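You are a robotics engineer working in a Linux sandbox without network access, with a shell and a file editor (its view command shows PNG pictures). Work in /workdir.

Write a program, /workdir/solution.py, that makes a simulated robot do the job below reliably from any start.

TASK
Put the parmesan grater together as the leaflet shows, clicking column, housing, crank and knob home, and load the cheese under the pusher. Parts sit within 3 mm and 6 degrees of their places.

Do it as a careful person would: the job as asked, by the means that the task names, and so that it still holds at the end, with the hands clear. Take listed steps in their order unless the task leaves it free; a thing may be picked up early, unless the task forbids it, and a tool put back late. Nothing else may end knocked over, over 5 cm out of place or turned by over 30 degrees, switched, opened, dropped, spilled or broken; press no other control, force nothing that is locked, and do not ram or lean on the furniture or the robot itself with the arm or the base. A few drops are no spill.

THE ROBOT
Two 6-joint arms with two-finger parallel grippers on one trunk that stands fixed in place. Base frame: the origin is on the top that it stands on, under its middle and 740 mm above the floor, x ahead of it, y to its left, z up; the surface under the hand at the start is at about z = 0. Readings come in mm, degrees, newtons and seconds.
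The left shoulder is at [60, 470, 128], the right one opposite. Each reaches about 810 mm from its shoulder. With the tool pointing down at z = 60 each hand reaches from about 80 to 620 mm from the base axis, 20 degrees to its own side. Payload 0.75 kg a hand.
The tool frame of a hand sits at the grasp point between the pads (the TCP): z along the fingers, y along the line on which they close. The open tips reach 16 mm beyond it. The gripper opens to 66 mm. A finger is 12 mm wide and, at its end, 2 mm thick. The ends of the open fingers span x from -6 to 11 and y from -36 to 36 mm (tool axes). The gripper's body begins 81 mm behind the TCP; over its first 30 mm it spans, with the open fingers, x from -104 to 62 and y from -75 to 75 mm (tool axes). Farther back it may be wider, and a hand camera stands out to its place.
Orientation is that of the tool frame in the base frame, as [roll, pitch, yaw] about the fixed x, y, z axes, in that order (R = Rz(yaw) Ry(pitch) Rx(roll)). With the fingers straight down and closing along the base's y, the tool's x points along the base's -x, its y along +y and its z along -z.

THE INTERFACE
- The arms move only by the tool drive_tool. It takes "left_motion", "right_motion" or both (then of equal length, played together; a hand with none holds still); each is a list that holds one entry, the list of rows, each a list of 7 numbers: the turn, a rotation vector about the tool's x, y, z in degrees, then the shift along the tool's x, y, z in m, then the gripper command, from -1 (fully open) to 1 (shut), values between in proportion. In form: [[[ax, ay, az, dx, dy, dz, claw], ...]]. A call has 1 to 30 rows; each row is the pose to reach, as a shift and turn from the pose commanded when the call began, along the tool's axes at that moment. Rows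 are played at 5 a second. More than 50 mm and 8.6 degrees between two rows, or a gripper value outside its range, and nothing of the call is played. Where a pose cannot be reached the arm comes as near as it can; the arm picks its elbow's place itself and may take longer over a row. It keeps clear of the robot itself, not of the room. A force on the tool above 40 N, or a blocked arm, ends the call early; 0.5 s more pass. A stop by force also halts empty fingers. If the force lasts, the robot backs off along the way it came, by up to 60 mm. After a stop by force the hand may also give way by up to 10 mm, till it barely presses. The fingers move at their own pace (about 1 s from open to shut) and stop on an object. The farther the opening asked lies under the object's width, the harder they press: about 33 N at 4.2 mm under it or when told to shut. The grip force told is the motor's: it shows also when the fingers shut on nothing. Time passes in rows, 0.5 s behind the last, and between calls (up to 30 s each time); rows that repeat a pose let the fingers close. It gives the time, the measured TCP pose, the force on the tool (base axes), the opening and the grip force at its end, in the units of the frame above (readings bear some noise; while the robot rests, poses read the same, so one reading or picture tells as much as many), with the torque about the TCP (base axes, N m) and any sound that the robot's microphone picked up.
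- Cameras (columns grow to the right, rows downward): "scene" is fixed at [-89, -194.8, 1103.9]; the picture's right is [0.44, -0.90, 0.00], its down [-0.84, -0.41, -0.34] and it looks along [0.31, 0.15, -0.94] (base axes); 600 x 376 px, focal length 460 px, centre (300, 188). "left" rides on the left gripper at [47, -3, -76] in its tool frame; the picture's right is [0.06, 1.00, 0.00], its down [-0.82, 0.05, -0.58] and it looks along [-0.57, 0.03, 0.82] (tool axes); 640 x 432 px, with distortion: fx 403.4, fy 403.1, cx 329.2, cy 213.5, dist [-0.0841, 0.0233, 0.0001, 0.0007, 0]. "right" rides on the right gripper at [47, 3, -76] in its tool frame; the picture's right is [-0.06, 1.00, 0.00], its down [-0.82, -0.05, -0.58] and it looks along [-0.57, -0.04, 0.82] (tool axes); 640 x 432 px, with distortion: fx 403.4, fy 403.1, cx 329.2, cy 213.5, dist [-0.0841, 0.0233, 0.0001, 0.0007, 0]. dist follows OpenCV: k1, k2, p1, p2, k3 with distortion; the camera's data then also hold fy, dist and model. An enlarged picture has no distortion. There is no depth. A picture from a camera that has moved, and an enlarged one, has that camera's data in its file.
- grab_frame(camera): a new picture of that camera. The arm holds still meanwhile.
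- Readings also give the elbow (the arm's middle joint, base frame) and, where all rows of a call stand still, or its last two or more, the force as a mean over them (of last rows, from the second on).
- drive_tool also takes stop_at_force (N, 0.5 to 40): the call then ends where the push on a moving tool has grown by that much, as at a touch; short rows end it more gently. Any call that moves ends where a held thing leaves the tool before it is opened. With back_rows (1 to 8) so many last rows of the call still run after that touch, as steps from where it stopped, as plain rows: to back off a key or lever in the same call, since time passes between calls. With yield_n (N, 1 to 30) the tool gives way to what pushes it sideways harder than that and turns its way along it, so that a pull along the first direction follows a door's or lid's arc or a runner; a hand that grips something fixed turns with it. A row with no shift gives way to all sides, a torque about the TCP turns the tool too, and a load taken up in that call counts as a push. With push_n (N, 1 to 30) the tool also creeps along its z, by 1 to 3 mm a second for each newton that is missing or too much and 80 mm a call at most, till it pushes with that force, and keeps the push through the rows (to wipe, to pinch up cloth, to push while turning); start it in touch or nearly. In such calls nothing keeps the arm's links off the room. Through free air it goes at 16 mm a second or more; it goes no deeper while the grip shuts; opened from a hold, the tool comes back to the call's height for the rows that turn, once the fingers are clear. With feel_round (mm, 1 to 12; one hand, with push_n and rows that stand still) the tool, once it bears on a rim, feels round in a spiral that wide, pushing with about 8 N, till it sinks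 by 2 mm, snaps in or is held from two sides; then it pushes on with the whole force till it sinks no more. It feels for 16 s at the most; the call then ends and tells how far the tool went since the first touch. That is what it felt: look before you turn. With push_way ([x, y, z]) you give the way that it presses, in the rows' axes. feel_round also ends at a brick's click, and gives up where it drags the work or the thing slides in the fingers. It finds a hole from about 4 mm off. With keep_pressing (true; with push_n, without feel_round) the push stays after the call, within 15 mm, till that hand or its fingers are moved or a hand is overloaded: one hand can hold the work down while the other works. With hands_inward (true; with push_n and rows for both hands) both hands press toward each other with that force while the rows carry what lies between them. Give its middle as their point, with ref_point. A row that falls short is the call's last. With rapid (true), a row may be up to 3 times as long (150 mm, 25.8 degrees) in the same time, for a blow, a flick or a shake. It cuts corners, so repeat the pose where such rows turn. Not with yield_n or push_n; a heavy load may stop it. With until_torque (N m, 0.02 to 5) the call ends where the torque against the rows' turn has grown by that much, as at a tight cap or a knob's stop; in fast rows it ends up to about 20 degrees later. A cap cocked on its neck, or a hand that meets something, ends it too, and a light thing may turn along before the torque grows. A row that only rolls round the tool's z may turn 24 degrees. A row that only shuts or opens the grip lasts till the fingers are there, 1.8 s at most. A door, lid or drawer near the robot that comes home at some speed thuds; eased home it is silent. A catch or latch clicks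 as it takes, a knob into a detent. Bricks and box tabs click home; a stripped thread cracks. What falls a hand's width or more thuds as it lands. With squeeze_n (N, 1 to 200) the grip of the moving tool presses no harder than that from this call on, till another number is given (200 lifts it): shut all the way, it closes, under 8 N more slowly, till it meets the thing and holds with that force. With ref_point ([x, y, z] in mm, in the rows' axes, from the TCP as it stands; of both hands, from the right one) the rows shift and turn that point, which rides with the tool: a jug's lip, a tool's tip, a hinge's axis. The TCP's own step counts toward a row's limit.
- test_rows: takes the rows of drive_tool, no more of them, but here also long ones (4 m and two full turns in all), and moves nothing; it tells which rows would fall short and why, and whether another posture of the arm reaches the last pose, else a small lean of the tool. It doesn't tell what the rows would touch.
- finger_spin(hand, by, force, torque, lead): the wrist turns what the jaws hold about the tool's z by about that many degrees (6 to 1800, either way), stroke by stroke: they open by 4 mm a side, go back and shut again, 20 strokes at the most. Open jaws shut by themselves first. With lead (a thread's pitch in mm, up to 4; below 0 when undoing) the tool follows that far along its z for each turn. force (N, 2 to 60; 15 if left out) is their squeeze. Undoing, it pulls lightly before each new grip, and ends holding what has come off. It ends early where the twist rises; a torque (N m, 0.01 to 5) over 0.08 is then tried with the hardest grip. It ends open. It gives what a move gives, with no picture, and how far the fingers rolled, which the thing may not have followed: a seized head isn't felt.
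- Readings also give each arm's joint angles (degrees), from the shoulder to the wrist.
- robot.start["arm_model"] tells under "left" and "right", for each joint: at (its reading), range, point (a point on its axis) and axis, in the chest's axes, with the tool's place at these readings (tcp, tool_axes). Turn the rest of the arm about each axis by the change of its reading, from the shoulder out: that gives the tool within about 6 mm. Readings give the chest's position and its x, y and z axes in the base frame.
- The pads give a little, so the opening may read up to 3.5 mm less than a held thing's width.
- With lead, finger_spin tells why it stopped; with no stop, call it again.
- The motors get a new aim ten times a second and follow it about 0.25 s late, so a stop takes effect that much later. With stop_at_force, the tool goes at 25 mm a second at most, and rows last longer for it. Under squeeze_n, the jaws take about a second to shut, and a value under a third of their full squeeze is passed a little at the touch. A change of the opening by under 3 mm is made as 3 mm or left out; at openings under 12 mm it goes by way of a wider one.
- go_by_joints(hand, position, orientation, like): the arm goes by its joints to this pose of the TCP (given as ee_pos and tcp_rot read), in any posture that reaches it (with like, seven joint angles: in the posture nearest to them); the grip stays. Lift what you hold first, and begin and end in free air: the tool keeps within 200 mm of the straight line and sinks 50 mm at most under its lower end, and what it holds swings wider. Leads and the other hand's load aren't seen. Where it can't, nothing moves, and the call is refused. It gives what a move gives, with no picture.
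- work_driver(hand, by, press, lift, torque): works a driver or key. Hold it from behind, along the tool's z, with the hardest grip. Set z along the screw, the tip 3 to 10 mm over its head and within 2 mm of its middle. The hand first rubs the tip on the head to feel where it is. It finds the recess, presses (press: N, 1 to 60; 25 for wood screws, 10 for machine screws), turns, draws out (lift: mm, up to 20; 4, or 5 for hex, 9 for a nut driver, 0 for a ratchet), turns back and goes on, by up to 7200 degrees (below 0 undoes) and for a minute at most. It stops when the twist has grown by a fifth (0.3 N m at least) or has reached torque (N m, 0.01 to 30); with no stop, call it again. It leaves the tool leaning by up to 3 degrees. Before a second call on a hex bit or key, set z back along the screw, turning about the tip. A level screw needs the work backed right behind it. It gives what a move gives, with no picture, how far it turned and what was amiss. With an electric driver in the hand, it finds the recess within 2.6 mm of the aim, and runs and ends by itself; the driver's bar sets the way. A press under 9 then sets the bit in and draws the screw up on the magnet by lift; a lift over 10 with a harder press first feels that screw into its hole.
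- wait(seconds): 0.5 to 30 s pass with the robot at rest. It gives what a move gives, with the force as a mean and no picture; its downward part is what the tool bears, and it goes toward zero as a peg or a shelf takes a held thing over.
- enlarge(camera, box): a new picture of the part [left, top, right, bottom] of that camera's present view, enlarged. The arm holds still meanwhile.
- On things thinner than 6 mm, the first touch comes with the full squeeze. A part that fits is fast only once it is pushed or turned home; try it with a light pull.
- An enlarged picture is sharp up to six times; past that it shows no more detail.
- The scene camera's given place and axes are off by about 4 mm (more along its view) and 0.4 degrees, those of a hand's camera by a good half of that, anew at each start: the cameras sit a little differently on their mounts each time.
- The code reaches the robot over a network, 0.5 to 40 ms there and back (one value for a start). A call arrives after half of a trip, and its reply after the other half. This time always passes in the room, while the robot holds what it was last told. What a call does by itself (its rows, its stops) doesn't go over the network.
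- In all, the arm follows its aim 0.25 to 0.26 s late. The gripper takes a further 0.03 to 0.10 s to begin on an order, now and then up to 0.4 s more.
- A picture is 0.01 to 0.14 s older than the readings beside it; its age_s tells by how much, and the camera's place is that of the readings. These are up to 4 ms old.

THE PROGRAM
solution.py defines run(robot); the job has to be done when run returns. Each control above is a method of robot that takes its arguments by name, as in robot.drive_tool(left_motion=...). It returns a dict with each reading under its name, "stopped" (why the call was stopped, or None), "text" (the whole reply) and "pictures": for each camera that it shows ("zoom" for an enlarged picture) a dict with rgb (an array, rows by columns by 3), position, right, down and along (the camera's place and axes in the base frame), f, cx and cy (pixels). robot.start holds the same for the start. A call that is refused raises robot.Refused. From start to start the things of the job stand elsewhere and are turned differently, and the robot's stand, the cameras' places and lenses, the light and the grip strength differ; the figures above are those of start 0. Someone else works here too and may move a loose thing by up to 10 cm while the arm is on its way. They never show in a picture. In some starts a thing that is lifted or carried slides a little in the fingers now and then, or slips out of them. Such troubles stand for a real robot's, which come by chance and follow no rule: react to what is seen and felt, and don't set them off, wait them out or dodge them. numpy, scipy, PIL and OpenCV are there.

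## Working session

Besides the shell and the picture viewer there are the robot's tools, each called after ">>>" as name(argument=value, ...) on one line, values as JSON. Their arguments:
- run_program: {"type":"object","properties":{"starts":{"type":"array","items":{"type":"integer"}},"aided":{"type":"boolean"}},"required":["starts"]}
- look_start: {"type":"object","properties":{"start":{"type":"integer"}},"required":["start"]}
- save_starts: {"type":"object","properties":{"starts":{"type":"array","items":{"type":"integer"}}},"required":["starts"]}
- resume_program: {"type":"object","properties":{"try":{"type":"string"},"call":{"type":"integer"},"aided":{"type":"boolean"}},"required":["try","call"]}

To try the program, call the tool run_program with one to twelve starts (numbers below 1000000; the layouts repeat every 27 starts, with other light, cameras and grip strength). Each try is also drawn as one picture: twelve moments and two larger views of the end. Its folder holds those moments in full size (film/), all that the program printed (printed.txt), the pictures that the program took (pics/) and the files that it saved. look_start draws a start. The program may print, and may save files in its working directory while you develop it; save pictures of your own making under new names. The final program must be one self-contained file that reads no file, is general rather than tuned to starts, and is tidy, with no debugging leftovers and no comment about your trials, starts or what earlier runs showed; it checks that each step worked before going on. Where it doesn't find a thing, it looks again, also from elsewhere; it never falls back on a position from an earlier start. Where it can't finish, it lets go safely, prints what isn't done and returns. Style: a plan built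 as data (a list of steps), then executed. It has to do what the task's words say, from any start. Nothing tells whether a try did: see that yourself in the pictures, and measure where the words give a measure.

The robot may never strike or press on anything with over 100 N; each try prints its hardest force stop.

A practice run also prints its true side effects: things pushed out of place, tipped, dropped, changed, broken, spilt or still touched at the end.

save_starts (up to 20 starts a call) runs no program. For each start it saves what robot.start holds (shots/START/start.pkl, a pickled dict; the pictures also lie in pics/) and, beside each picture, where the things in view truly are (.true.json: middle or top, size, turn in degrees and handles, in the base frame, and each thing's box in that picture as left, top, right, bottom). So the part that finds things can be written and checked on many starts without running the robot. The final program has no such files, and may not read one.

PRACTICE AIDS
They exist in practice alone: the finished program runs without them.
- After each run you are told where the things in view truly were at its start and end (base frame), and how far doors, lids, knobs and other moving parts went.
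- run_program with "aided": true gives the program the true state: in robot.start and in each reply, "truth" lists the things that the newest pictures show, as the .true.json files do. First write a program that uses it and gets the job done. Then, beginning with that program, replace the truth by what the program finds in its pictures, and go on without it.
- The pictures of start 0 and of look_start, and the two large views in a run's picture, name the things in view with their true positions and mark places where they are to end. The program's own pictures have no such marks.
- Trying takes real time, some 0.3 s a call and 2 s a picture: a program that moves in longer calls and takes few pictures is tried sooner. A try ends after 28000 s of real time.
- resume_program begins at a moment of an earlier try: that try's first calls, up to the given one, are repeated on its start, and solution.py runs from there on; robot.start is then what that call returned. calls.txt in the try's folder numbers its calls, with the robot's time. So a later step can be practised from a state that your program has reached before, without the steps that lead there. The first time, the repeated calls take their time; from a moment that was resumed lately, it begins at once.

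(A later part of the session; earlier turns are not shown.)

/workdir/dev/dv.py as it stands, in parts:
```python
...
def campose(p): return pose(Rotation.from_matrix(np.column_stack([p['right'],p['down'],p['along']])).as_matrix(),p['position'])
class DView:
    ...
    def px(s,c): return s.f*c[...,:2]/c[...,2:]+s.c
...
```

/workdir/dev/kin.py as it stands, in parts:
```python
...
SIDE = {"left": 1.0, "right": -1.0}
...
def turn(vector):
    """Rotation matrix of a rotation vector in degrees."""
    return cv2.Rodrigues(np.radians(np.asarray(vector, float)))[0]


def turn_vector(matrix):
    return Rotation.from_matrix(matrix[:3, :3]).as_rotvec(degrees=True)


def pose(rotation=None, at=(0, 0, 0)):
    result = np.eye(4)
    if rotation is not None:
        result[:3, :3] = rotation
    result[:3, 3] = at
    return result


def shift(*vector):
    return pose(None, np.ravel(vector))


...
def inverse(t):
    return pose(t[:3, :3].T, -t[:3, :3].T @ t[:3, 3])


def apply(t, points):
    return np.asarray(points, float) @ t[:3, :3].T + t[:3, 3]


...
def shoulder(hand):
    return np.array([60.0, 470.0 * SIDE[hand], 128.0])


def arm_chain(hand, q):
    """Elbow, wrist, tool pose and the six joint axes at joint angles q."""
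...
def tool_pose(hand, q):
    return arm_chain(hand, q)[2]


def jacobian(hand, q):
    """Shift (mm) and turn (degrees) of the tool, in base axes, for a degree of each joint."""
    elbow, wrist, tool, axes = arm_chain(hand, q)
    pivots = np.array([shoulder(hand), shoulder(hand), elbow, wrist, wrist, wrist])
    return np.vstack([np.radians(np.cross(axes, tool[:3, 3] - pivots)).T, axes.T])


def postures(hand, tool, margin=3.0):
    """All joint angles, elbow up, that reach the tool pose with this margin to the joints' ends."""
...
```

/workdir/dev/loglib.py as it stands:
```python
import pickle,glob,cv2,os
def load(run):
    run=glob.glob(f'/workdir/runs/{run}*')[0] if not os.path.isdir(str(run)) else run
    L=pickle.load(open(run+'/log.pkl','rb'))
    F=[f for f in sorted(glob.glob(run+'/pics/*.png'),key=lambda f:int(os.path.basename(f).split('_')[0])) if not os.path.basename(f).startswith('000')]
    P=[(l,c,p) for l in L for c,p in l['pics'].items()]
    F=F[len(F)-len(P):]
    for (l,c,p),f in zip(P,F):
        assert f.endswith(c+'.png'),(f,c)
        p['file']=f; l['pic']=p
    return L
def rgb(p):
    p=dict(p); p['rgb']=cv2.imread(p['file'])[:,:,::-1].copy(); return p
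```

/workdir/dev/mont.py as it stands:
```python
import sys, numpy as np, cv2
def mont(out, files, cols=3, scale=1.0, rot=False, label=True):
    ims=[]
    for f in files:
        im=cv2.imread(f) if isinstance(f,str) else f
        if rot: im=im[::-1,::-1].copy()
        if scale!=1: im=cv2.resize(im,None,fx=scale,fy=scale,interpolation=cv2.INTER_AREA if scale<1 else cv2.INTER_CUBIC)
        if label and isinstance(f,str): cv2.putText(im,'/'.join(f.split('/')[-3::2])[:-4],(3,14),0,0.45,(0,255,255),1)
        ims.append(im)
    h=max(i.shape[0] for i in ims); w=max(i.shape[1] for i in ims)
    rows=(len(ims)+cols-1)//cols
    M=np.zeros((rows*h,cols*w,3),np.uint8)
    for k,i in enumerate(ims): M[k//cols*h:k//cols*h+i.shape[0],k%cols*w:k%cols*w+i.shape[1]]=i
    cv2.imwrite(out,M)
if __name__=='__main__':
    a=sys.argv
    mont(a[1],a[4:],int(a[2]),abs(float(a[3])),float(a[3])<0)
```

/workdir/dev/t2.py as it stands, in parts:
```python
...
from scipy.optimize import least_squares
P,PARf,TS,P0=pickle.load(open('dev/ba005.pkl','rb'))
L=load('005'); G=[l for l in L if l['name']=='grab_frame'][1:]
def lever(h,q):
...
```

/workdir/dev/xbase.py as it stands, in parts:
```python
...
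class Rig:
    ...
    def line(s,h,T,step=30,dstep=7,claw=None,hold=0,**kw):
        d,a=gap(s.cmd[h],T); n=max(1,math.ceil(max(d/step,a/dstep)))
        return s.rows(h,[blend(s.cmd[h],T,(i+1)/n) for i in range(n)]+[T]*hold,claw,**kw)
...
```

```bash
cd /workdir; ls runs; ls -l --time-style=full-iso runs/00[67]*/*.pkl; cat > dev/t3.py <<'E'
from dv import *
for run in ('006','007'):
  L=load(run); h='right'; print(sum(l['real'] for l in L),L[-1]['r']['time'])
  for l in L:
    if l['tag'] in('fr',) and (run=='006' or l['n']<25):
        qc=min(postures(h,l['cmd'][h],-5),key=lambda q:abs(q-l['q'][h]).sum())
        print(l['n'],'%.1f'%(qc[0]),l['q'][h]-qc,l['r'][h+'_ft_force'] if run=='006' else '')
    if l['tag']=='touch' and run=='006': print(l['n'],l['cmd'][h][:3,3],l['tool'][h][:3,3],l['r'][h+'_ft_force'],l['r']['stopped'])
    if l['tag']=='finger' and run=='006': print(L[l['n']-2]['r'][l['kw']['camera']+'_opening'],end=' ')
L=load('006')
mont('pics/m.png',[l['pic']['file'] for l in L if l['tag']=='grip']+[l['pic']['file'] for l in L if l['tag']=='finger'][1:8:2],4,.75)
E
python3 dev/t3.py
```

```text
003_start8
004_start0
005_start0
006_start0
006_start9
-rw-r--r-- 1 agent agent  568619 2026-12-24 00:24:15.307535854 +0000 runs/006_start0/log.pkl
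-rw-r--r-- 1 agent agent 2342338 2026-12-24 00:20:50.772949985 +0000 runs/006_start0/start.pkl
-rw-r--r-- 1 agent agent  570383 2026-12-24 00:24:14.903082429 +0000 runs/006_start9/log.pkl
-rw-r--r-- 1 agent agent 2342335 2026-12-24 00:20:49.848548710 +0000 runs/006_start9/start.pkl
204.93810868263245 128.0
4 48.7 [ 0.28  1.84  1.02 -0.04  0.12  0.2 ] [0.9, 0.9, -4.4]
5 49.2 [-0.22  1.34  0.52 -0.14 -0.18 -0.2 ] [4.4, 2.6, 1.2]
6 49.7 [-0.52  0.84  0.12 -0.14  0.22 -0.5 ] [2.8, 1.9, 1.9]
7 50.2 [-0.32  0.34  0.22 -0.24  0.22 -0.2 ] [0.3, -1.5, 2.8]
8 50.7 [-0.42  0.44  0.02 -0.04  0.22 -0.5 ] [1.7, 0.6, 3.5]
9 51.0 [-0.32  0.24  0.32 -0.34  0.02 -0.3 ] [1.7, 0.6, 3.8]
10 51.3 [-0.22  0.44  0.22 -0.44  0.22  0.1 ] [-2.1, -2.3, 1.6]
11 51.5 [-0.32  0.24  0.42 -0.54 -0.18  0.  ] [2.2, 0.6, 4.4]
12 51.7 [-0.32  0.54  0.22 -0.54  0.32 -0.1 ] [-1.5, -2.3, 1.3]
13 51.7 [-0.32  0.54  0.22 -0.54  0.42 -0.1 ] [-0.5, -3.3, 1.3]
14 51.2 [ 0.18  1.04  0.72 -0.04  0.42  0.  ] [-4.4, -4.9, -2.5]
15 50.7 [ 0.38  1.44  0.72 -0.04  0.52  0.4 ] [-2.9, -1.4, -2.7]
16 50.4 [ 0.48  1.54  1.02 -0.24  0.02  0.3 ] [2.7, 4.8, -2.1]
17 50.1 [0.28 1.74 1.12 0.06 0.22 0.3 ] [0.2, 1.2, -4.6]
18 49.8 [ 0.38  1.94  0.72 -0.24  0.52  0.1 ] [-0.7, 0.5, -5.3]
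19 49.5 [0.28 1.94 0.82 0.06 0.52 0.2 ] [-0.3, 0.4, -4.3]
20 51.7 [-0.12  0.24 -0.08 -0.64  0.22  0.  ] [0.3, 0.9, 3.3]
21 49.7 [ 0.38  1.44  1.12 -0.04  0.62  0.2 ] [-0.4, 1.5, -5.1]
22 49.7 [ 0.38  1.34  1.02 -0.04  0.62  0.2 ] [-0.6, 0.5, -3.2]
23 50.7 [-0.12  0.94  0.82 -0.14  0.02 -0.3 ] [0.2, -1.0, -0.5]
25 39.8 [0.28 1.16 0.99 0.2  0.15 0.18] [-0.7, 1.1, -3.8]
26 40.3 [-0.12  0.56  0.49 -0.3  -0.15 -0.12] [3.0, -0.2, 1.0]
27 40.8 [-0.32  0.16 -0.01 -0.1  -0.15 -0.22] [1.4, -0.5, 2.8]
28 41.3 [-0.42 -0.04  0.19 -0.1  -0.25 -0.22] [2.1, -1.3, 3.1]
29 41.8 [-0.22 -0.04 -0.01 -0.1   0.05 -0.02] [1.4, -0.4, 2.7]
30 42.1 [-0.22  0.06  0.19 -0.1  -0.05  0.08] [1.4, -1.1, 1.7]
31 42.4 [-0.32  0.06  0.09  0.1  -0.15 -0.12] [1.9, 0.0, 1.7]
32 42.6 [-0.32 -0.04  0.19 -0.1   0.05 -0.02] [2.0, -1.4, 3.5]
33 42.8 [-0.02  0.16  0.09  0.    0.05 -0.02] [0.1, -1.2, 1.4]
34 42.8 [-0.02  0.16  0.09  0.1   0.05 -0.02] [-0.1, 1.0, 3.3]
35 42.3 [ 0.38  0.66  0.59 -0.1   0.15  0.38] [1.3, 2.2, -1.2]
36 41.8 [ 0.28  0.76  0.89 -0.    0.15 -0.02] [1.3, 2.2, -2.1]
37 41.5 [0.08 0.86 1.09 0.3  0.25 0.08] [-0.4, 0.4, -3.4]
38 41.2 [-0.02  0.76  1.19  0.2   0.25 -0.02] [-0.2, 0.8, -4.1]
39 40.9 [0.18 0.76 1.09 0.1  0.15 0.18] [-1.4, 0.6, -4.6]
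40 40.6 [ 0.08  0.76  1.09  0.1  -0.05 -0.02] [0.4, 1.4, -4.6]
41 42.8 [-0.32  0.06 -0.31 -0.1   0.15 -0.22] [1.6, 0.4, 4.0]
42 40.8 [0.18 1.06 0.49 0.2  0.45 0.08] [1.1, 2.3, -3.4]
43 40.8 [ 0.18  1.06  0.39  0.2   0.45 -0.02] [0.3, 1.4, -2.9]
44 41.8 [-0.32  0.56  0.19 -0.1  -0.05 -0.22] [1.9, 0.7, 1.3]
66.0 55.9 46.1 36.0 25.9 17.0 6.0 0.0 33.1 49.0 66.0 46.1 25.9 0.0 95 [180. -80.  50.] [181.1 -82.   47.8] [1.3, 1.9, 3.2] None
96 [180. -80.   0.] [181.6 -80.9  14.4] [-0.4, -1.7, -0.8] stopped in row 9 (right hand): the force on the tool changed by as much as was asked; the commanded pose now lies on the row's line, as far along as the tool got
97 [180. -80.   0.] [181.6 -81.2  14.5] [-0.1, -1.3, -0.1] None
98 [180. -80.  15.] [180.2 -85.4  20.5] [-0.3, -0.6, -5.4] None
99 [180. -80.  15.] [183.  -77.7  14.3] [-0.6, -0.9, 12.4] None
100 [180. -80.  15.] [183.  -77.7  14.4] [-1.0, -0.6, 11.9] None
101 [180. -80.  30.] [181.2 -83.5  14.5] [-0.4, 2.0, -3.4] None
102 [180. -80.  26.] [181.6 -81.8  14.8] [0.7, 2.6, -1.4] None
103 [180. -80.  22.] [182.  -80.2  14.7] [-0.8, -0.3, 0.8] None
104 [180. -80.  18.] [182.8 -78.6  14.5] [0.4, 1.5, 7.4] None
105 [180. -80.  14.] [182.8 -78.6  14.4] [0.3, 0.8, 13.8] None
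106 [180. -80.  10.] [182.9 -78.6  14.4] [-1.4, -3.5, 19.7] None
107 [180. -80.   6.] [182.9 -78.7  14.3] [-2.5, -5.6, 26.6] None
108 [180. -80.   2.] [183.  -78.7  14.3] [-2.1, -8.3, 32.3] None
109 [180. -80.  -2.] [182.6 -79.3  14.4] [-0.5, -2.0, -0.2] stopped in row 2 (right hand): the force on the tool passed its limit at 44 N (the readings are from after the stop); the commanded pose is now the measured one
110 [180. -80.  78.] [181.  -81.9  84.4] [-0.6, 0.1, -3.8] NoneTraceback (most recent call last):
  File "/workdir/dev/t3.py", line 3, in <module>
    L=load(run); h='right'; print(sum(l['real'] for l in L),L[-1]['r']['time'])
  File "/workdir/dev/loglib.py", line 3, in load
    run=glob.glob(f'/workdir/runs/{run}*')[0] if not os.path.isdir(str(run)) else run
        ~~~~~~~~~~~~~~~~~~~~~~~~~~~~~~~~~~^^^
IndexError: list index out of range
```

View /workdir/pics/m.png

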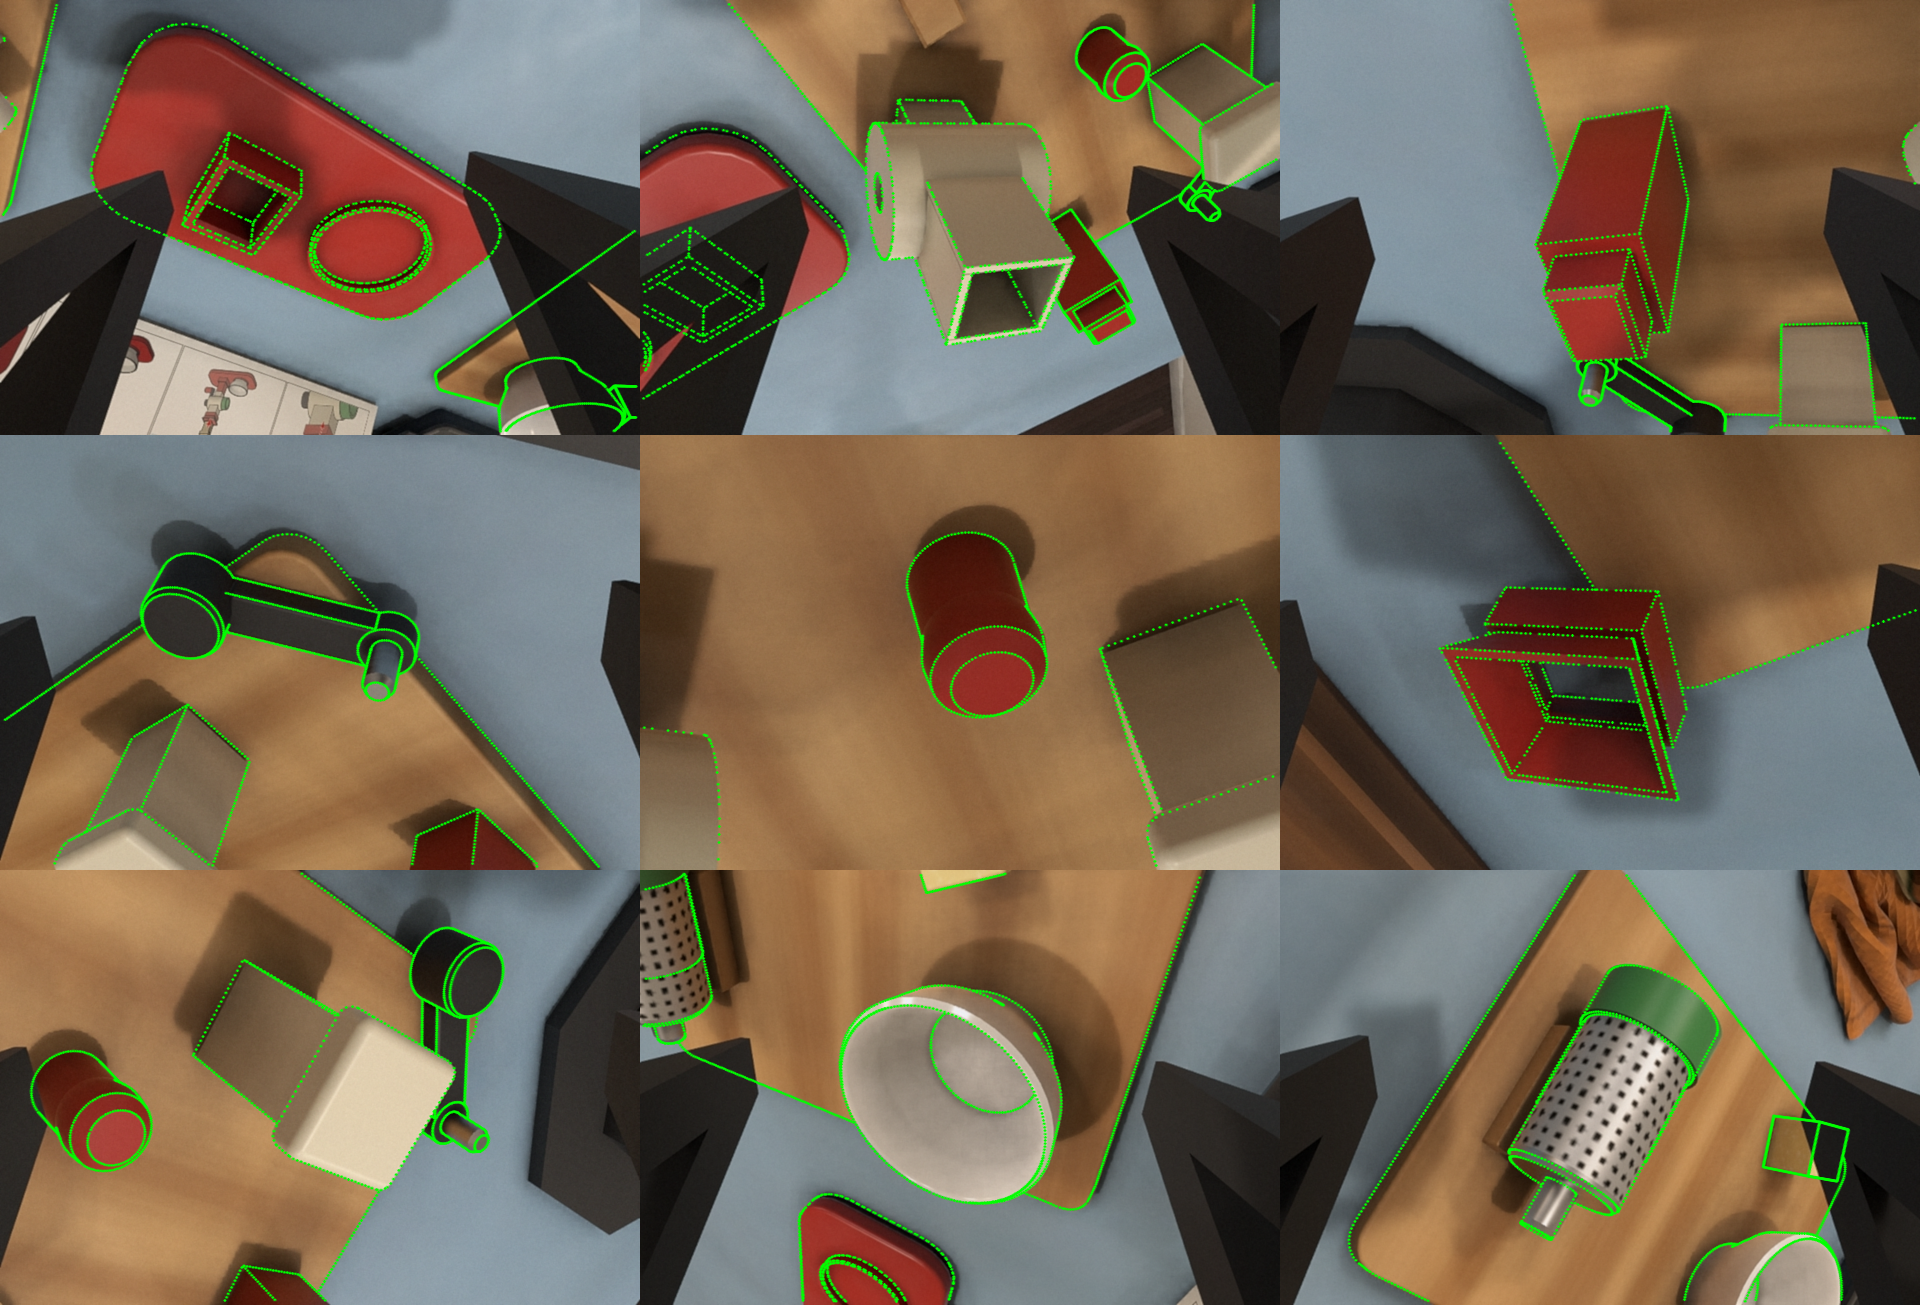

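```bash
cd /workdir && cat > dev/t3.py <<'E'
from dv import *
def levers(h,q):
    e,w,T,ax=arm_chain(h,q); s=shoulder(h); piv=[s,s,e,w,w,w]
    return np.array([[np.cross(c-piv[j],-Z)@ax[j]/1000*(k>=j) for c,k in ((e,1),(w,2),(apply(T,[0,0,-115]),5))] for j in range(6)])
for run,h in (('005','right'),('005','left'),('006_start0','right'),('006_start9','right')):
    L=load(run); A=[];B=[];Sg=[];prev=None
    for l in L:
        if l['tag']=='touch': break
        if l['name']=='drive_tool' and h+'_motion' in l['kw']:
            qc=min(postures(h,l['cmd'][h],-5),key=lambda q:abs(q-l['q'][h]).sum())
            if prev is not None and abs(qc-prev).max()>3: A.append(levers(h,qc)); B.append(l['q'][h]-qc); Sg.append(np.tanh(qc-prev))
            prev=qc
    A,B,Sg=map(np.array,(A,B,Sg)); print(run,h,len(A))
    for j in range(6):
        M=np.column_stack([A[:,j]@[.7,.4,.9],Sg[:,j],np.ones(len(A))]); x=np.linalg.solve(M.T@M+1e-4*np.eye(3),M.T@B[:,j]); print('  ',j,x,'%.2f'%np.std(M@x-B[:,j]),end=';')
    print()
L=load('006_start0')
mont('pics/m.png',[l['pic']['file'] for l in L if l['tag']=='grip']+[l['pic']['file'] for l in L if l['tag']=='finger'][1:8:2],4,.75)
im=cv2.imread('pics/m.png'); cv2.imwrite('pics/m.png',(255*(im/255.)**0.6).astype(np.uint8))
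E
python3 dev/t3.py
```

```text
005 right 43
   0 [ 0.   -0.22 -0.04] 0.26;   1 [ 1.49 -0.59 -0.08] 0.22;   2 [-1.15 -0.44  1.03] 0.23;   3 [ 9.38 -0.12 -0.04] 0.15;   4 [ 3.57 -0.1  -0.1 ] 0.23;   5 [-0.   -0.28 -0.06] 0.30;
005 left 18
   0 [ 0.   -0.35 -0.1 ] 0.22;   1 [ 1.32 -0.54  0.03] 0.16;   2 [-0.04 -0.51  0.62] 0.24;   3 [ 3.37 -0.17 -0.  ] 0.16;   4 [-0.77 -0.17 -0.26] 0.22;   5 [ 0.   -0.39 -0.1 ] 0.27;
006_start0 right 10
   0 [ 0.   -0.06 -0.05] 0.08;   1 [ 2.27 -0.52 -0.77] 0.07;   2 [-5.46 -0.44  2.91] 0.10;   3 [14.92 -0.01 -0.05] 0.10;   4 [-1.34 -0.16 -0.12] 0.14;   5 [-0.   -0.3  -0.08] 0.21;
006_start9 right 10
   0 [ 0.   -0.36  0.05] 0.09;   1 [ 0.04 -0.35  0.52] 0.13;   2 [-9.88 -0.51  4.52] 0.15;   3 [ 9.16 -0.11 -0.01] 0.09;   4 [ 0.02 -0.2   0.  ] 0.09;   5 [-0.   -0.27 -0.13] 0.18;
```

View /workdir/pics/m.png

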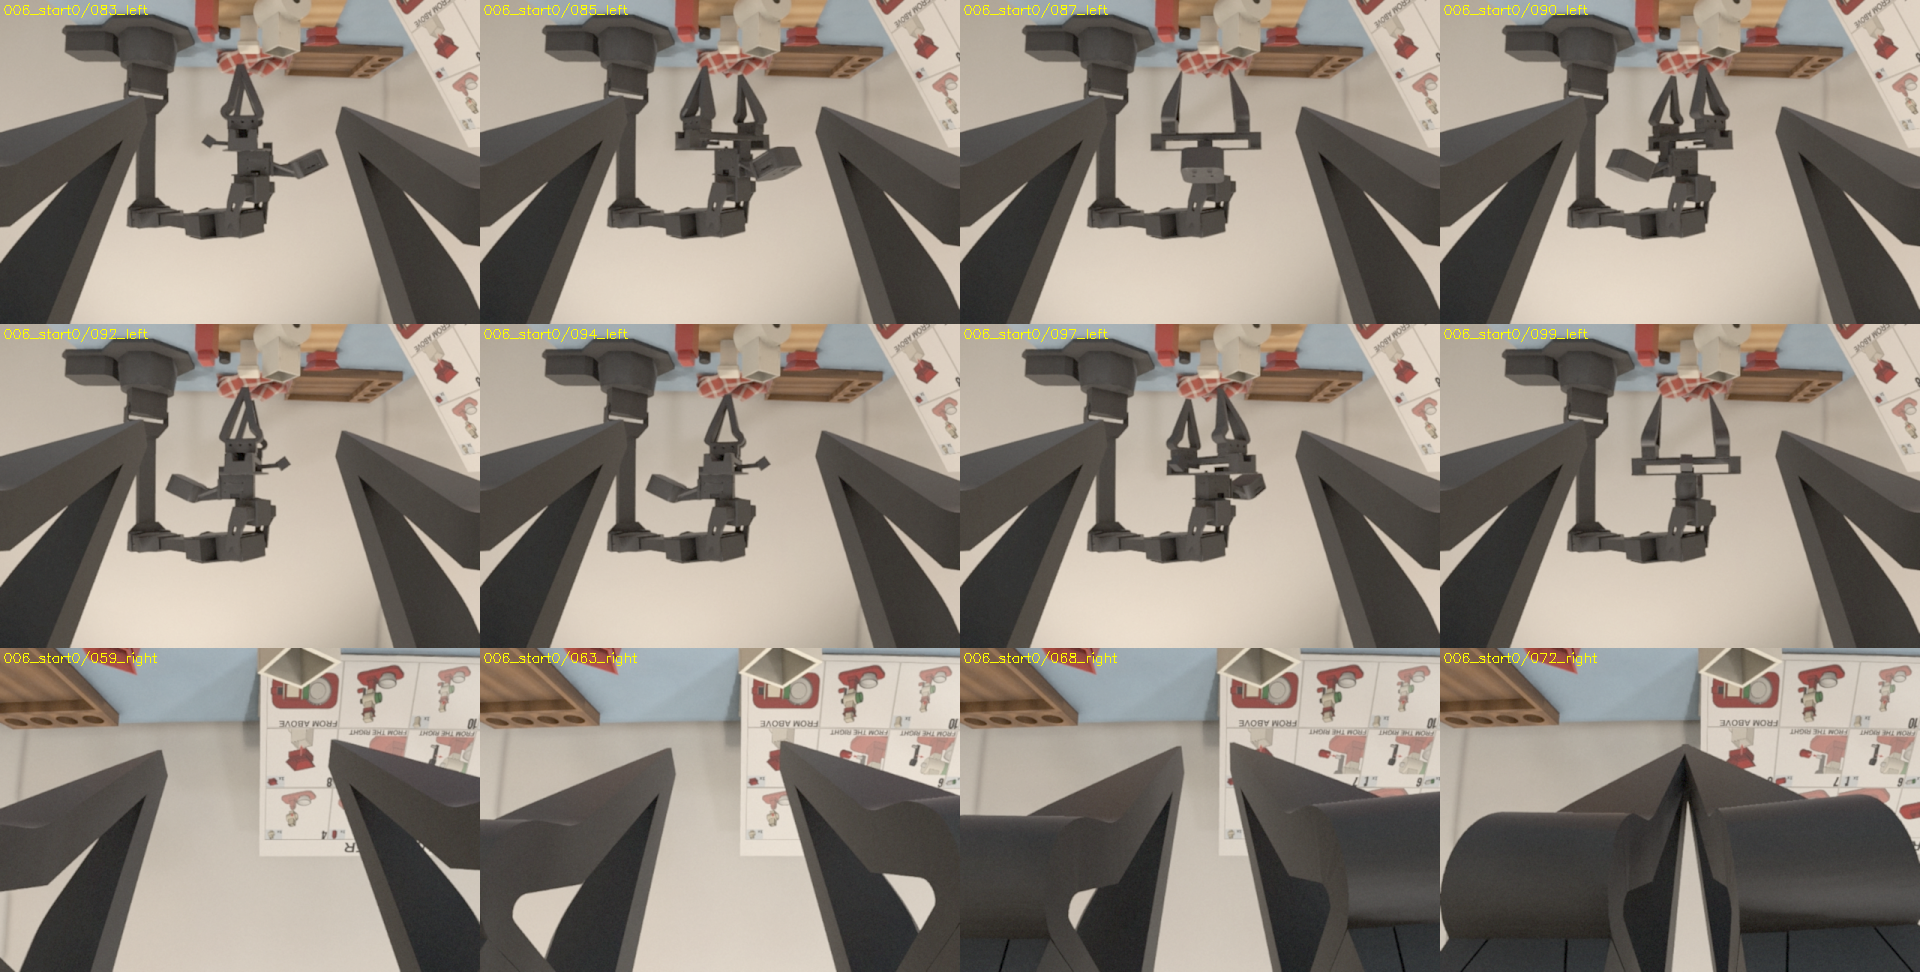

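```bash
cd /workdir && cat > dev/t4.py <<'E'
from dv import *
import pickle
from scipy.optimize import least_squares
P,PARf,TS,P0=pickle.load(open('dev/ba005.pkl','rb'))
L=load('005'); G=[l for l in L if l['name']=='grab_frame'][1:]
st=pickle.load(open('shots/0/start.pkl','rb'))
MM={h:inverse(tool_pose(h,np.delete(st['arm_model'][h]['at'],2)))@campose(st['pictures'][h]) for h in SIDE}
def qof(h,l): return min(postures(h,campose(l['pic'])@inverse(MM[h]),-5),key=lambda q:abs(q-l['q'][h]).sum())
CAL={}
def tool(h,q,x): return shift(shoulder(h))@pose(turn(x[2,3:]),x[2,:3])@shift(-shoulder(h))@tool_pose(h,q+x[0])
def cam(h,q,x): return tool(h,q,x)@MM[h]@pose(turn(x[1,3:]),x[1,:3])
for h in SIDE:
    Dt=[(qof(h,l),T) for l,T in zip(G,TS) if l['kw']['camera']==h]
    def res(x):
        p=np.array([0,-30,230.]); out=[]
        for q,T in Dt:
            C=cam(h,q,x.reshape(3,6)); out.append(np.r_[apply(T,p)-apply(C,p),2*turn_vector(T[:3,:3]@C[:3,:3].T)])
        return np.array(out)
    r=least_squares(lambda x:np.r_[res(x).ravel()/.3,x/([2]*6+[2]*3+[.25]*3+[3]*3+[.5]*3)],np.zeros(18),loss='soft_l1'); CAL[h]=r.x.reshape(3,6); print(h,CAL[h],MM[h][:3,3])
    E=[]
    for q,T in Dt:
        A=tool(h,q,CAL[h]); B=T@inverse(cam(h,q,CAL[h]))@A
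        E.append(np.linalg.solve(jacobian(h,q),np.r_[B[:3,3]-A[:3,3],turn_vector(B[:3,:3]@A[:3,:3].T)]))
    print(1.48*np.median(np.abs(E),0))
    if h=='right': print(np.array(sorted((round(q[3]),e[3]) for (q,T),e in zip(Dt,E))).T)
L=load('006_start0'); Gp=[l for l in L if l['tag']=='grip']; ims=[]
for k,ax,off in ((0,0,35),(0,0,0),(7,1,0),(7,1,20)):
    l=Gp[k]; v=DView(l['pic']); T=inverse(cam('left',qof('left',l),CAL['left']))@tool('right',l['q']['right'],CAL['right'])
    s=3; a,z=np.meshgrid(np.arange(-130,100,1/s) if off==0 else np.arange(-70,70,1/s),np.arange(-250,30,1/s)); W=np.zeros(a.shape+(3,)); W[...,ax]=a; W[...,1-ax]=off; W[...,2]=z
    im=cv2.remap(v.im,v.px(apply(T,W)).astype(np.float32),None,cv2.INTER_CUBIC)[:,:,::-1]; im=(255*(im/255.)**.55).astype(np.uint8).copy()
    for t in range(-240,100,20):
        x=int((t-a[0,0])*s); y=(t+250)*s
        cv2.line(im,(x,0),(x,2000),(0,200,0) if t else (0,0,255)); cv2.line(im,(0,y),(2000,y),(0,200,0) if t else (0,0,255))
        cv2.putText(im,str(t),(x,12),0,.4,(255,0,0)); cv2.putText(im,str(t),(0,y),0,.4,(255,0,0))
    ims.append(im)
cv2.imwrite('pics/m.png',cv2.resize(np.hstack(ims),None,fx=.85,fy=.85,interpolation=cv2.INTER_AREA))
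pickle.dump((CAL,MM),open('dev/cal0.pkl','wb'))
E
python3 dev/t4.py
```

```text
left [[-0.48  0.05 -0.32  1.61  0.7  -1.01]
 [ 0.86 -1.28 -2.69 -0.03  0.27  0.16]
 [ 1.53  3.25 -0.   -0.1   0.31  0.03]] [ 47.31  -3.57 -76.41]
[0.1  0.18 0.22 0.11 0.19 0.08]
right [[-0.71 -0.23  0.59  2.34 -0.59 -3.05]
 [ 0.22 -0.17 -1.9  -0.01 -0.08 -0.09]
 [ 0.64 -1.99  1.67  0.04  0.03 -0.04]] [ 47.07   2.67 -75.38]
[0.05 0.09 0.1  0.05 0.08 0.1 ]
[[-21.   -21.   -15.   -15.   -13.   -12.   -11.   -10.    -7.    -7.    -7.    -4.    -2.    -2.    -2.    -2.    -1.     0.     0.     0.     1.     1.
    1.     2.     2.     2.     3.     4.     4.     4.     7.     9.    12.    12.    13.    14.    18.    21.    26.  ]
 [ -0.02  -0.01  -0.03   0.04   0.04  -0.01  -0.09  -0.09  -1.55  -0.06   0.06   0.01  -0.04  -0.03  -0.01   0.05  -0.2   -0.04  -0.01   0.01  -0.02  -0.
    0.01  -0.02   0.05   0.07  -0.02  -1.    -0.01   0.02  -0.02   0.06   0.02   0.04  -0.11   0.06   0.01   0.02   0.21]]
```

View /workdir/pics/m.png

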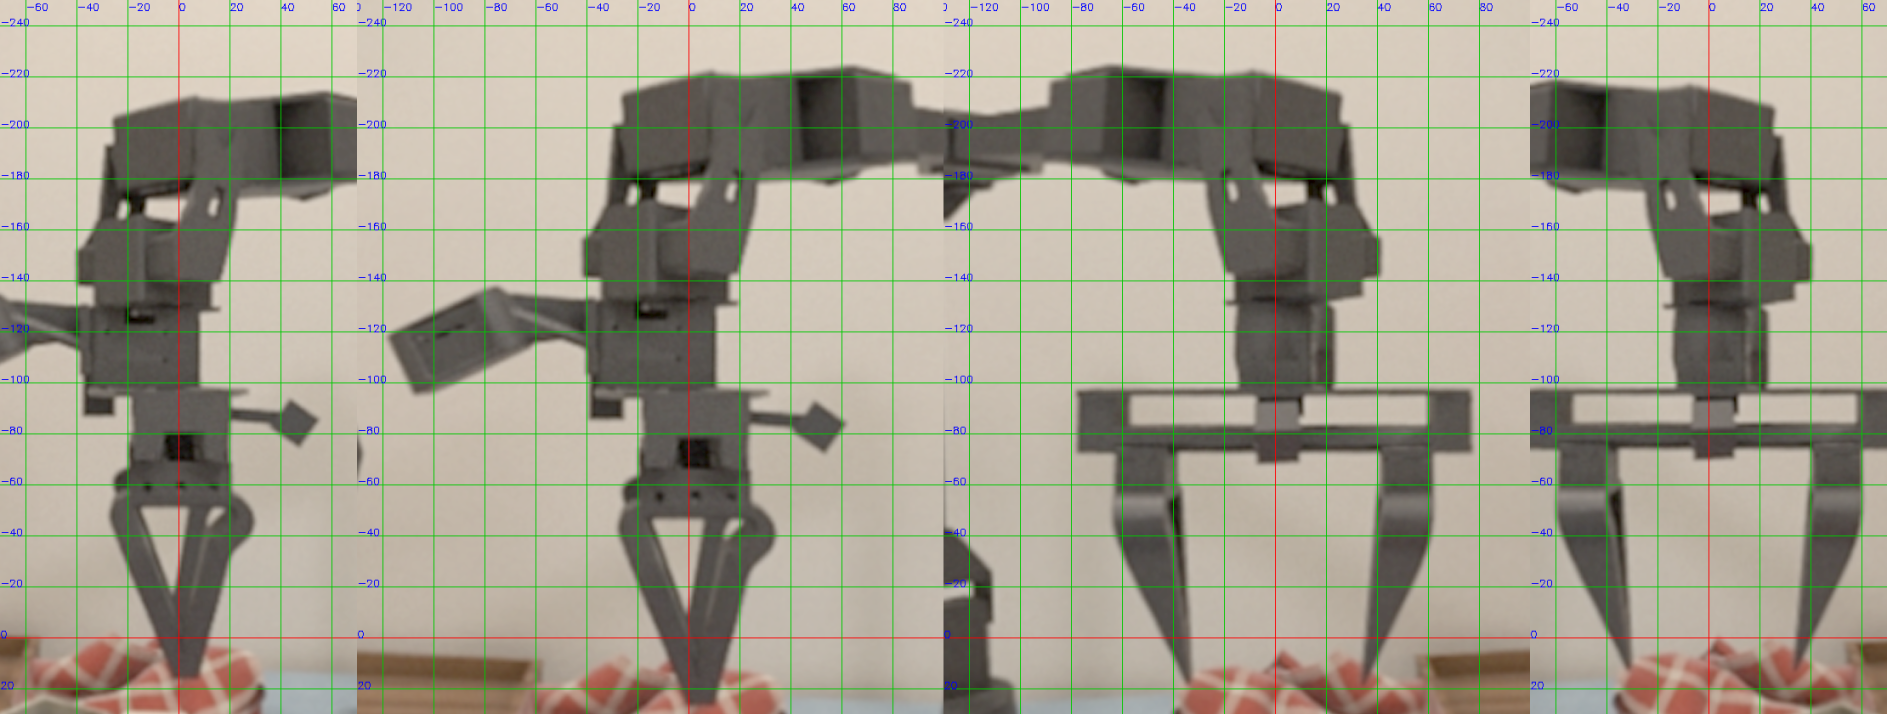

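```bash
cd /workdir && cat > dev/t5.py <<'E'
from dv import *
import pickle
CAL,MM=pickle.load(open('dev/cal0.pkl','rb'))
FINGER=[(16,-3,8,0,2),(-30,-20,21,3.5,22),(-37,-24,28,5,26),(-46,-27,30,5,28),(-73,-22,22,5,28)]
L=load('006_start0'); ims=[]
for l in [l for l in L if l['tag']=='finger'][0:5:2]:
    v=DView(l['pic']); h='right'; o=L[l['n']-2]['r'][h+'_opening']; x=CAL[h]; M=MM[h]@pose(turn(x[1,3:]),x[1,:3])
    im=(255*(v.im[:,:,::-1]/255.)**.6).astype(np.uint8).copy()
    for s in (1,-1):
        for a,b in zip(FINGER,FINGER[1:]):
            p=[[xx,s*(o/2+y),z] for z,x0,x1,y0,y1 in (a,b) for xx in(x0,x1) for y in (y0,y1)]
            cv2.polylines(im,[cv2.convexHull(v.px(apply(inverse(M),p)).astype(np.int32))],True,(0,255,0))
    ims.append(im)
f=lambda n,x,y,w:cv2.resize((255*(cv2.imread(f'runs/005_start0/pics/{n:03d}_zoom.png')[y:y+w*432//640,x:x+w]/255.)**.7).astype(np.uint8),(640,432),interpolation=cv2.INTER_CUBIC)
ims+=[f(28,70,0,260),f(53,190,70,300),f(50,170,80,300),f(164,150,90,360),f(188,220,30,280),f(175,100,60,420)]
mont('pics/m.png',ims,3,.85)
E
ls runs/005_start0/pics/17*zoom.png; python3 dev/t5.py
```

```text
runs/005_start0/pics/171_zoom.png
runs/005_start0/pics/174_zoom.png
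runs/005_start0/pics/178_zoom.png[ WARN:0@0.257] global loadsave.cpp:275 findDecoder imread_('runs/005_start0/pics/175_zoom.png'): can't open/read file: check file path/integrity
Traceback (most recent call last):
  File "/workdir/dev/t5.py", line 15, in <module>
    ims+=[f(28,70,0,260),f(53,190,70,300),f(50,170,80,300),f(164,150,90,360),f(188,220,30,280),f(175,100,60,420)]
                                                                                               ~^^^^^^^^^^^^^^^^
  File "/workdir/dev/t5.py", line 14, in <lambda>
    f=lambda n,x,y,w:cv2.resize((255*(cv2.imread(f'runs/005_start0/pics/{n:03d}_zoom.png')[y:y+w*432//640,x:x+w]/255.)**.7).astype(np.uint8),(640,432),interpolation=cv2.INTER_CUBIC)
                                      ~~~~~~~~~~~~~~~~~~~~~~~~~~~~~~~~~~~~~~~~~~~~~~~~~~~~^^^^^^^^^^^^^^^^^^^^^^
TypeError: 'NoneType' object is not subscriptable
```

View /workdir/pics/m.png

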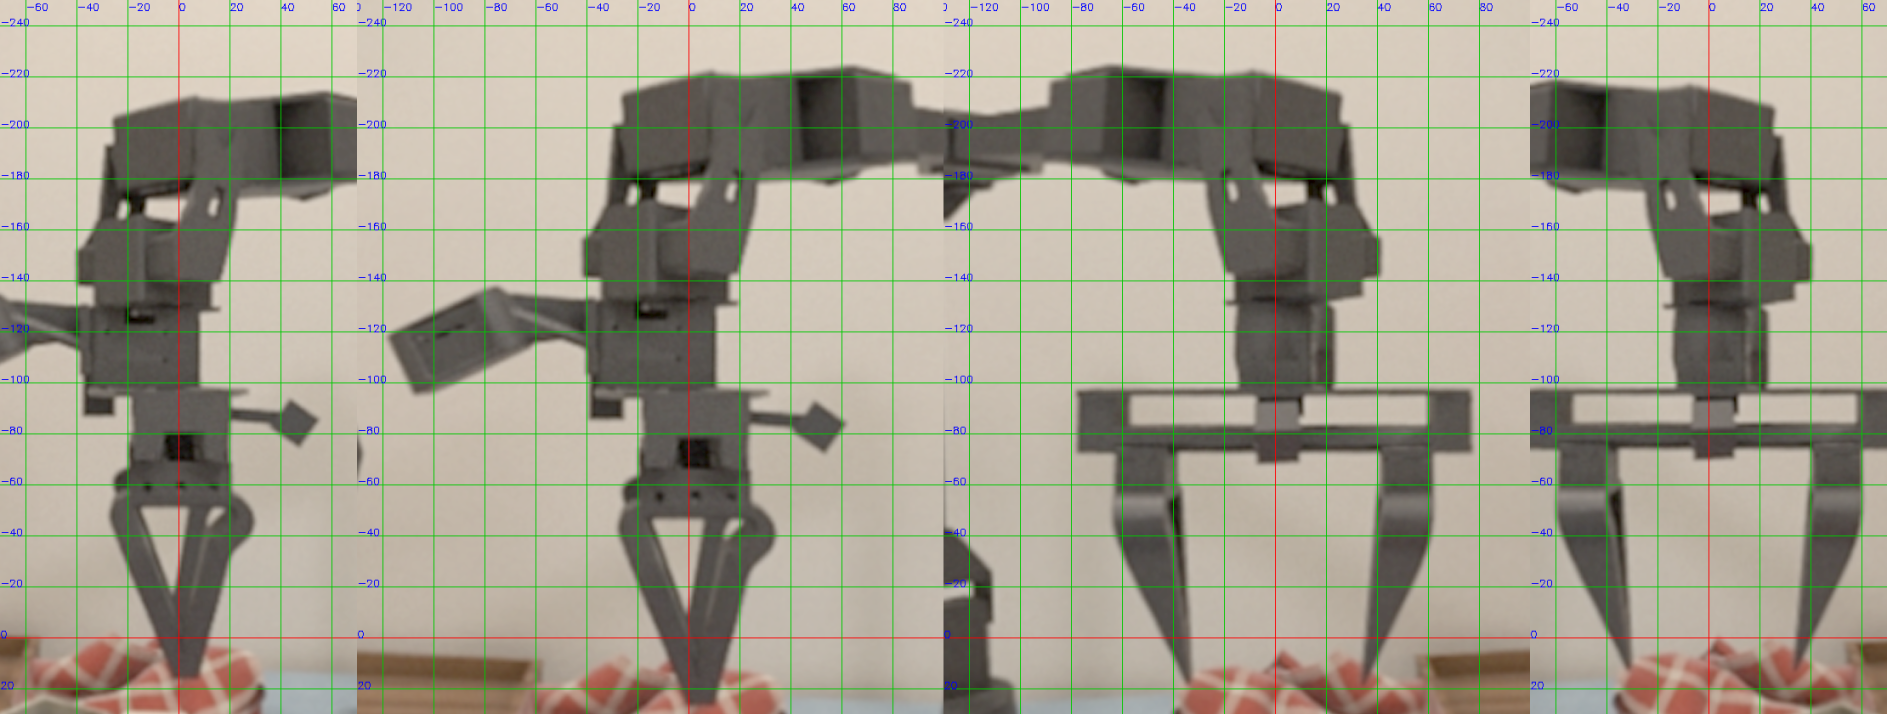

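```bash
cd /workdir && rm -f pics/m.png; sed -i 's/f(175,/f(174,/' dev/t5.py && python3 dev/t5.py
```

```text
(no output)
```

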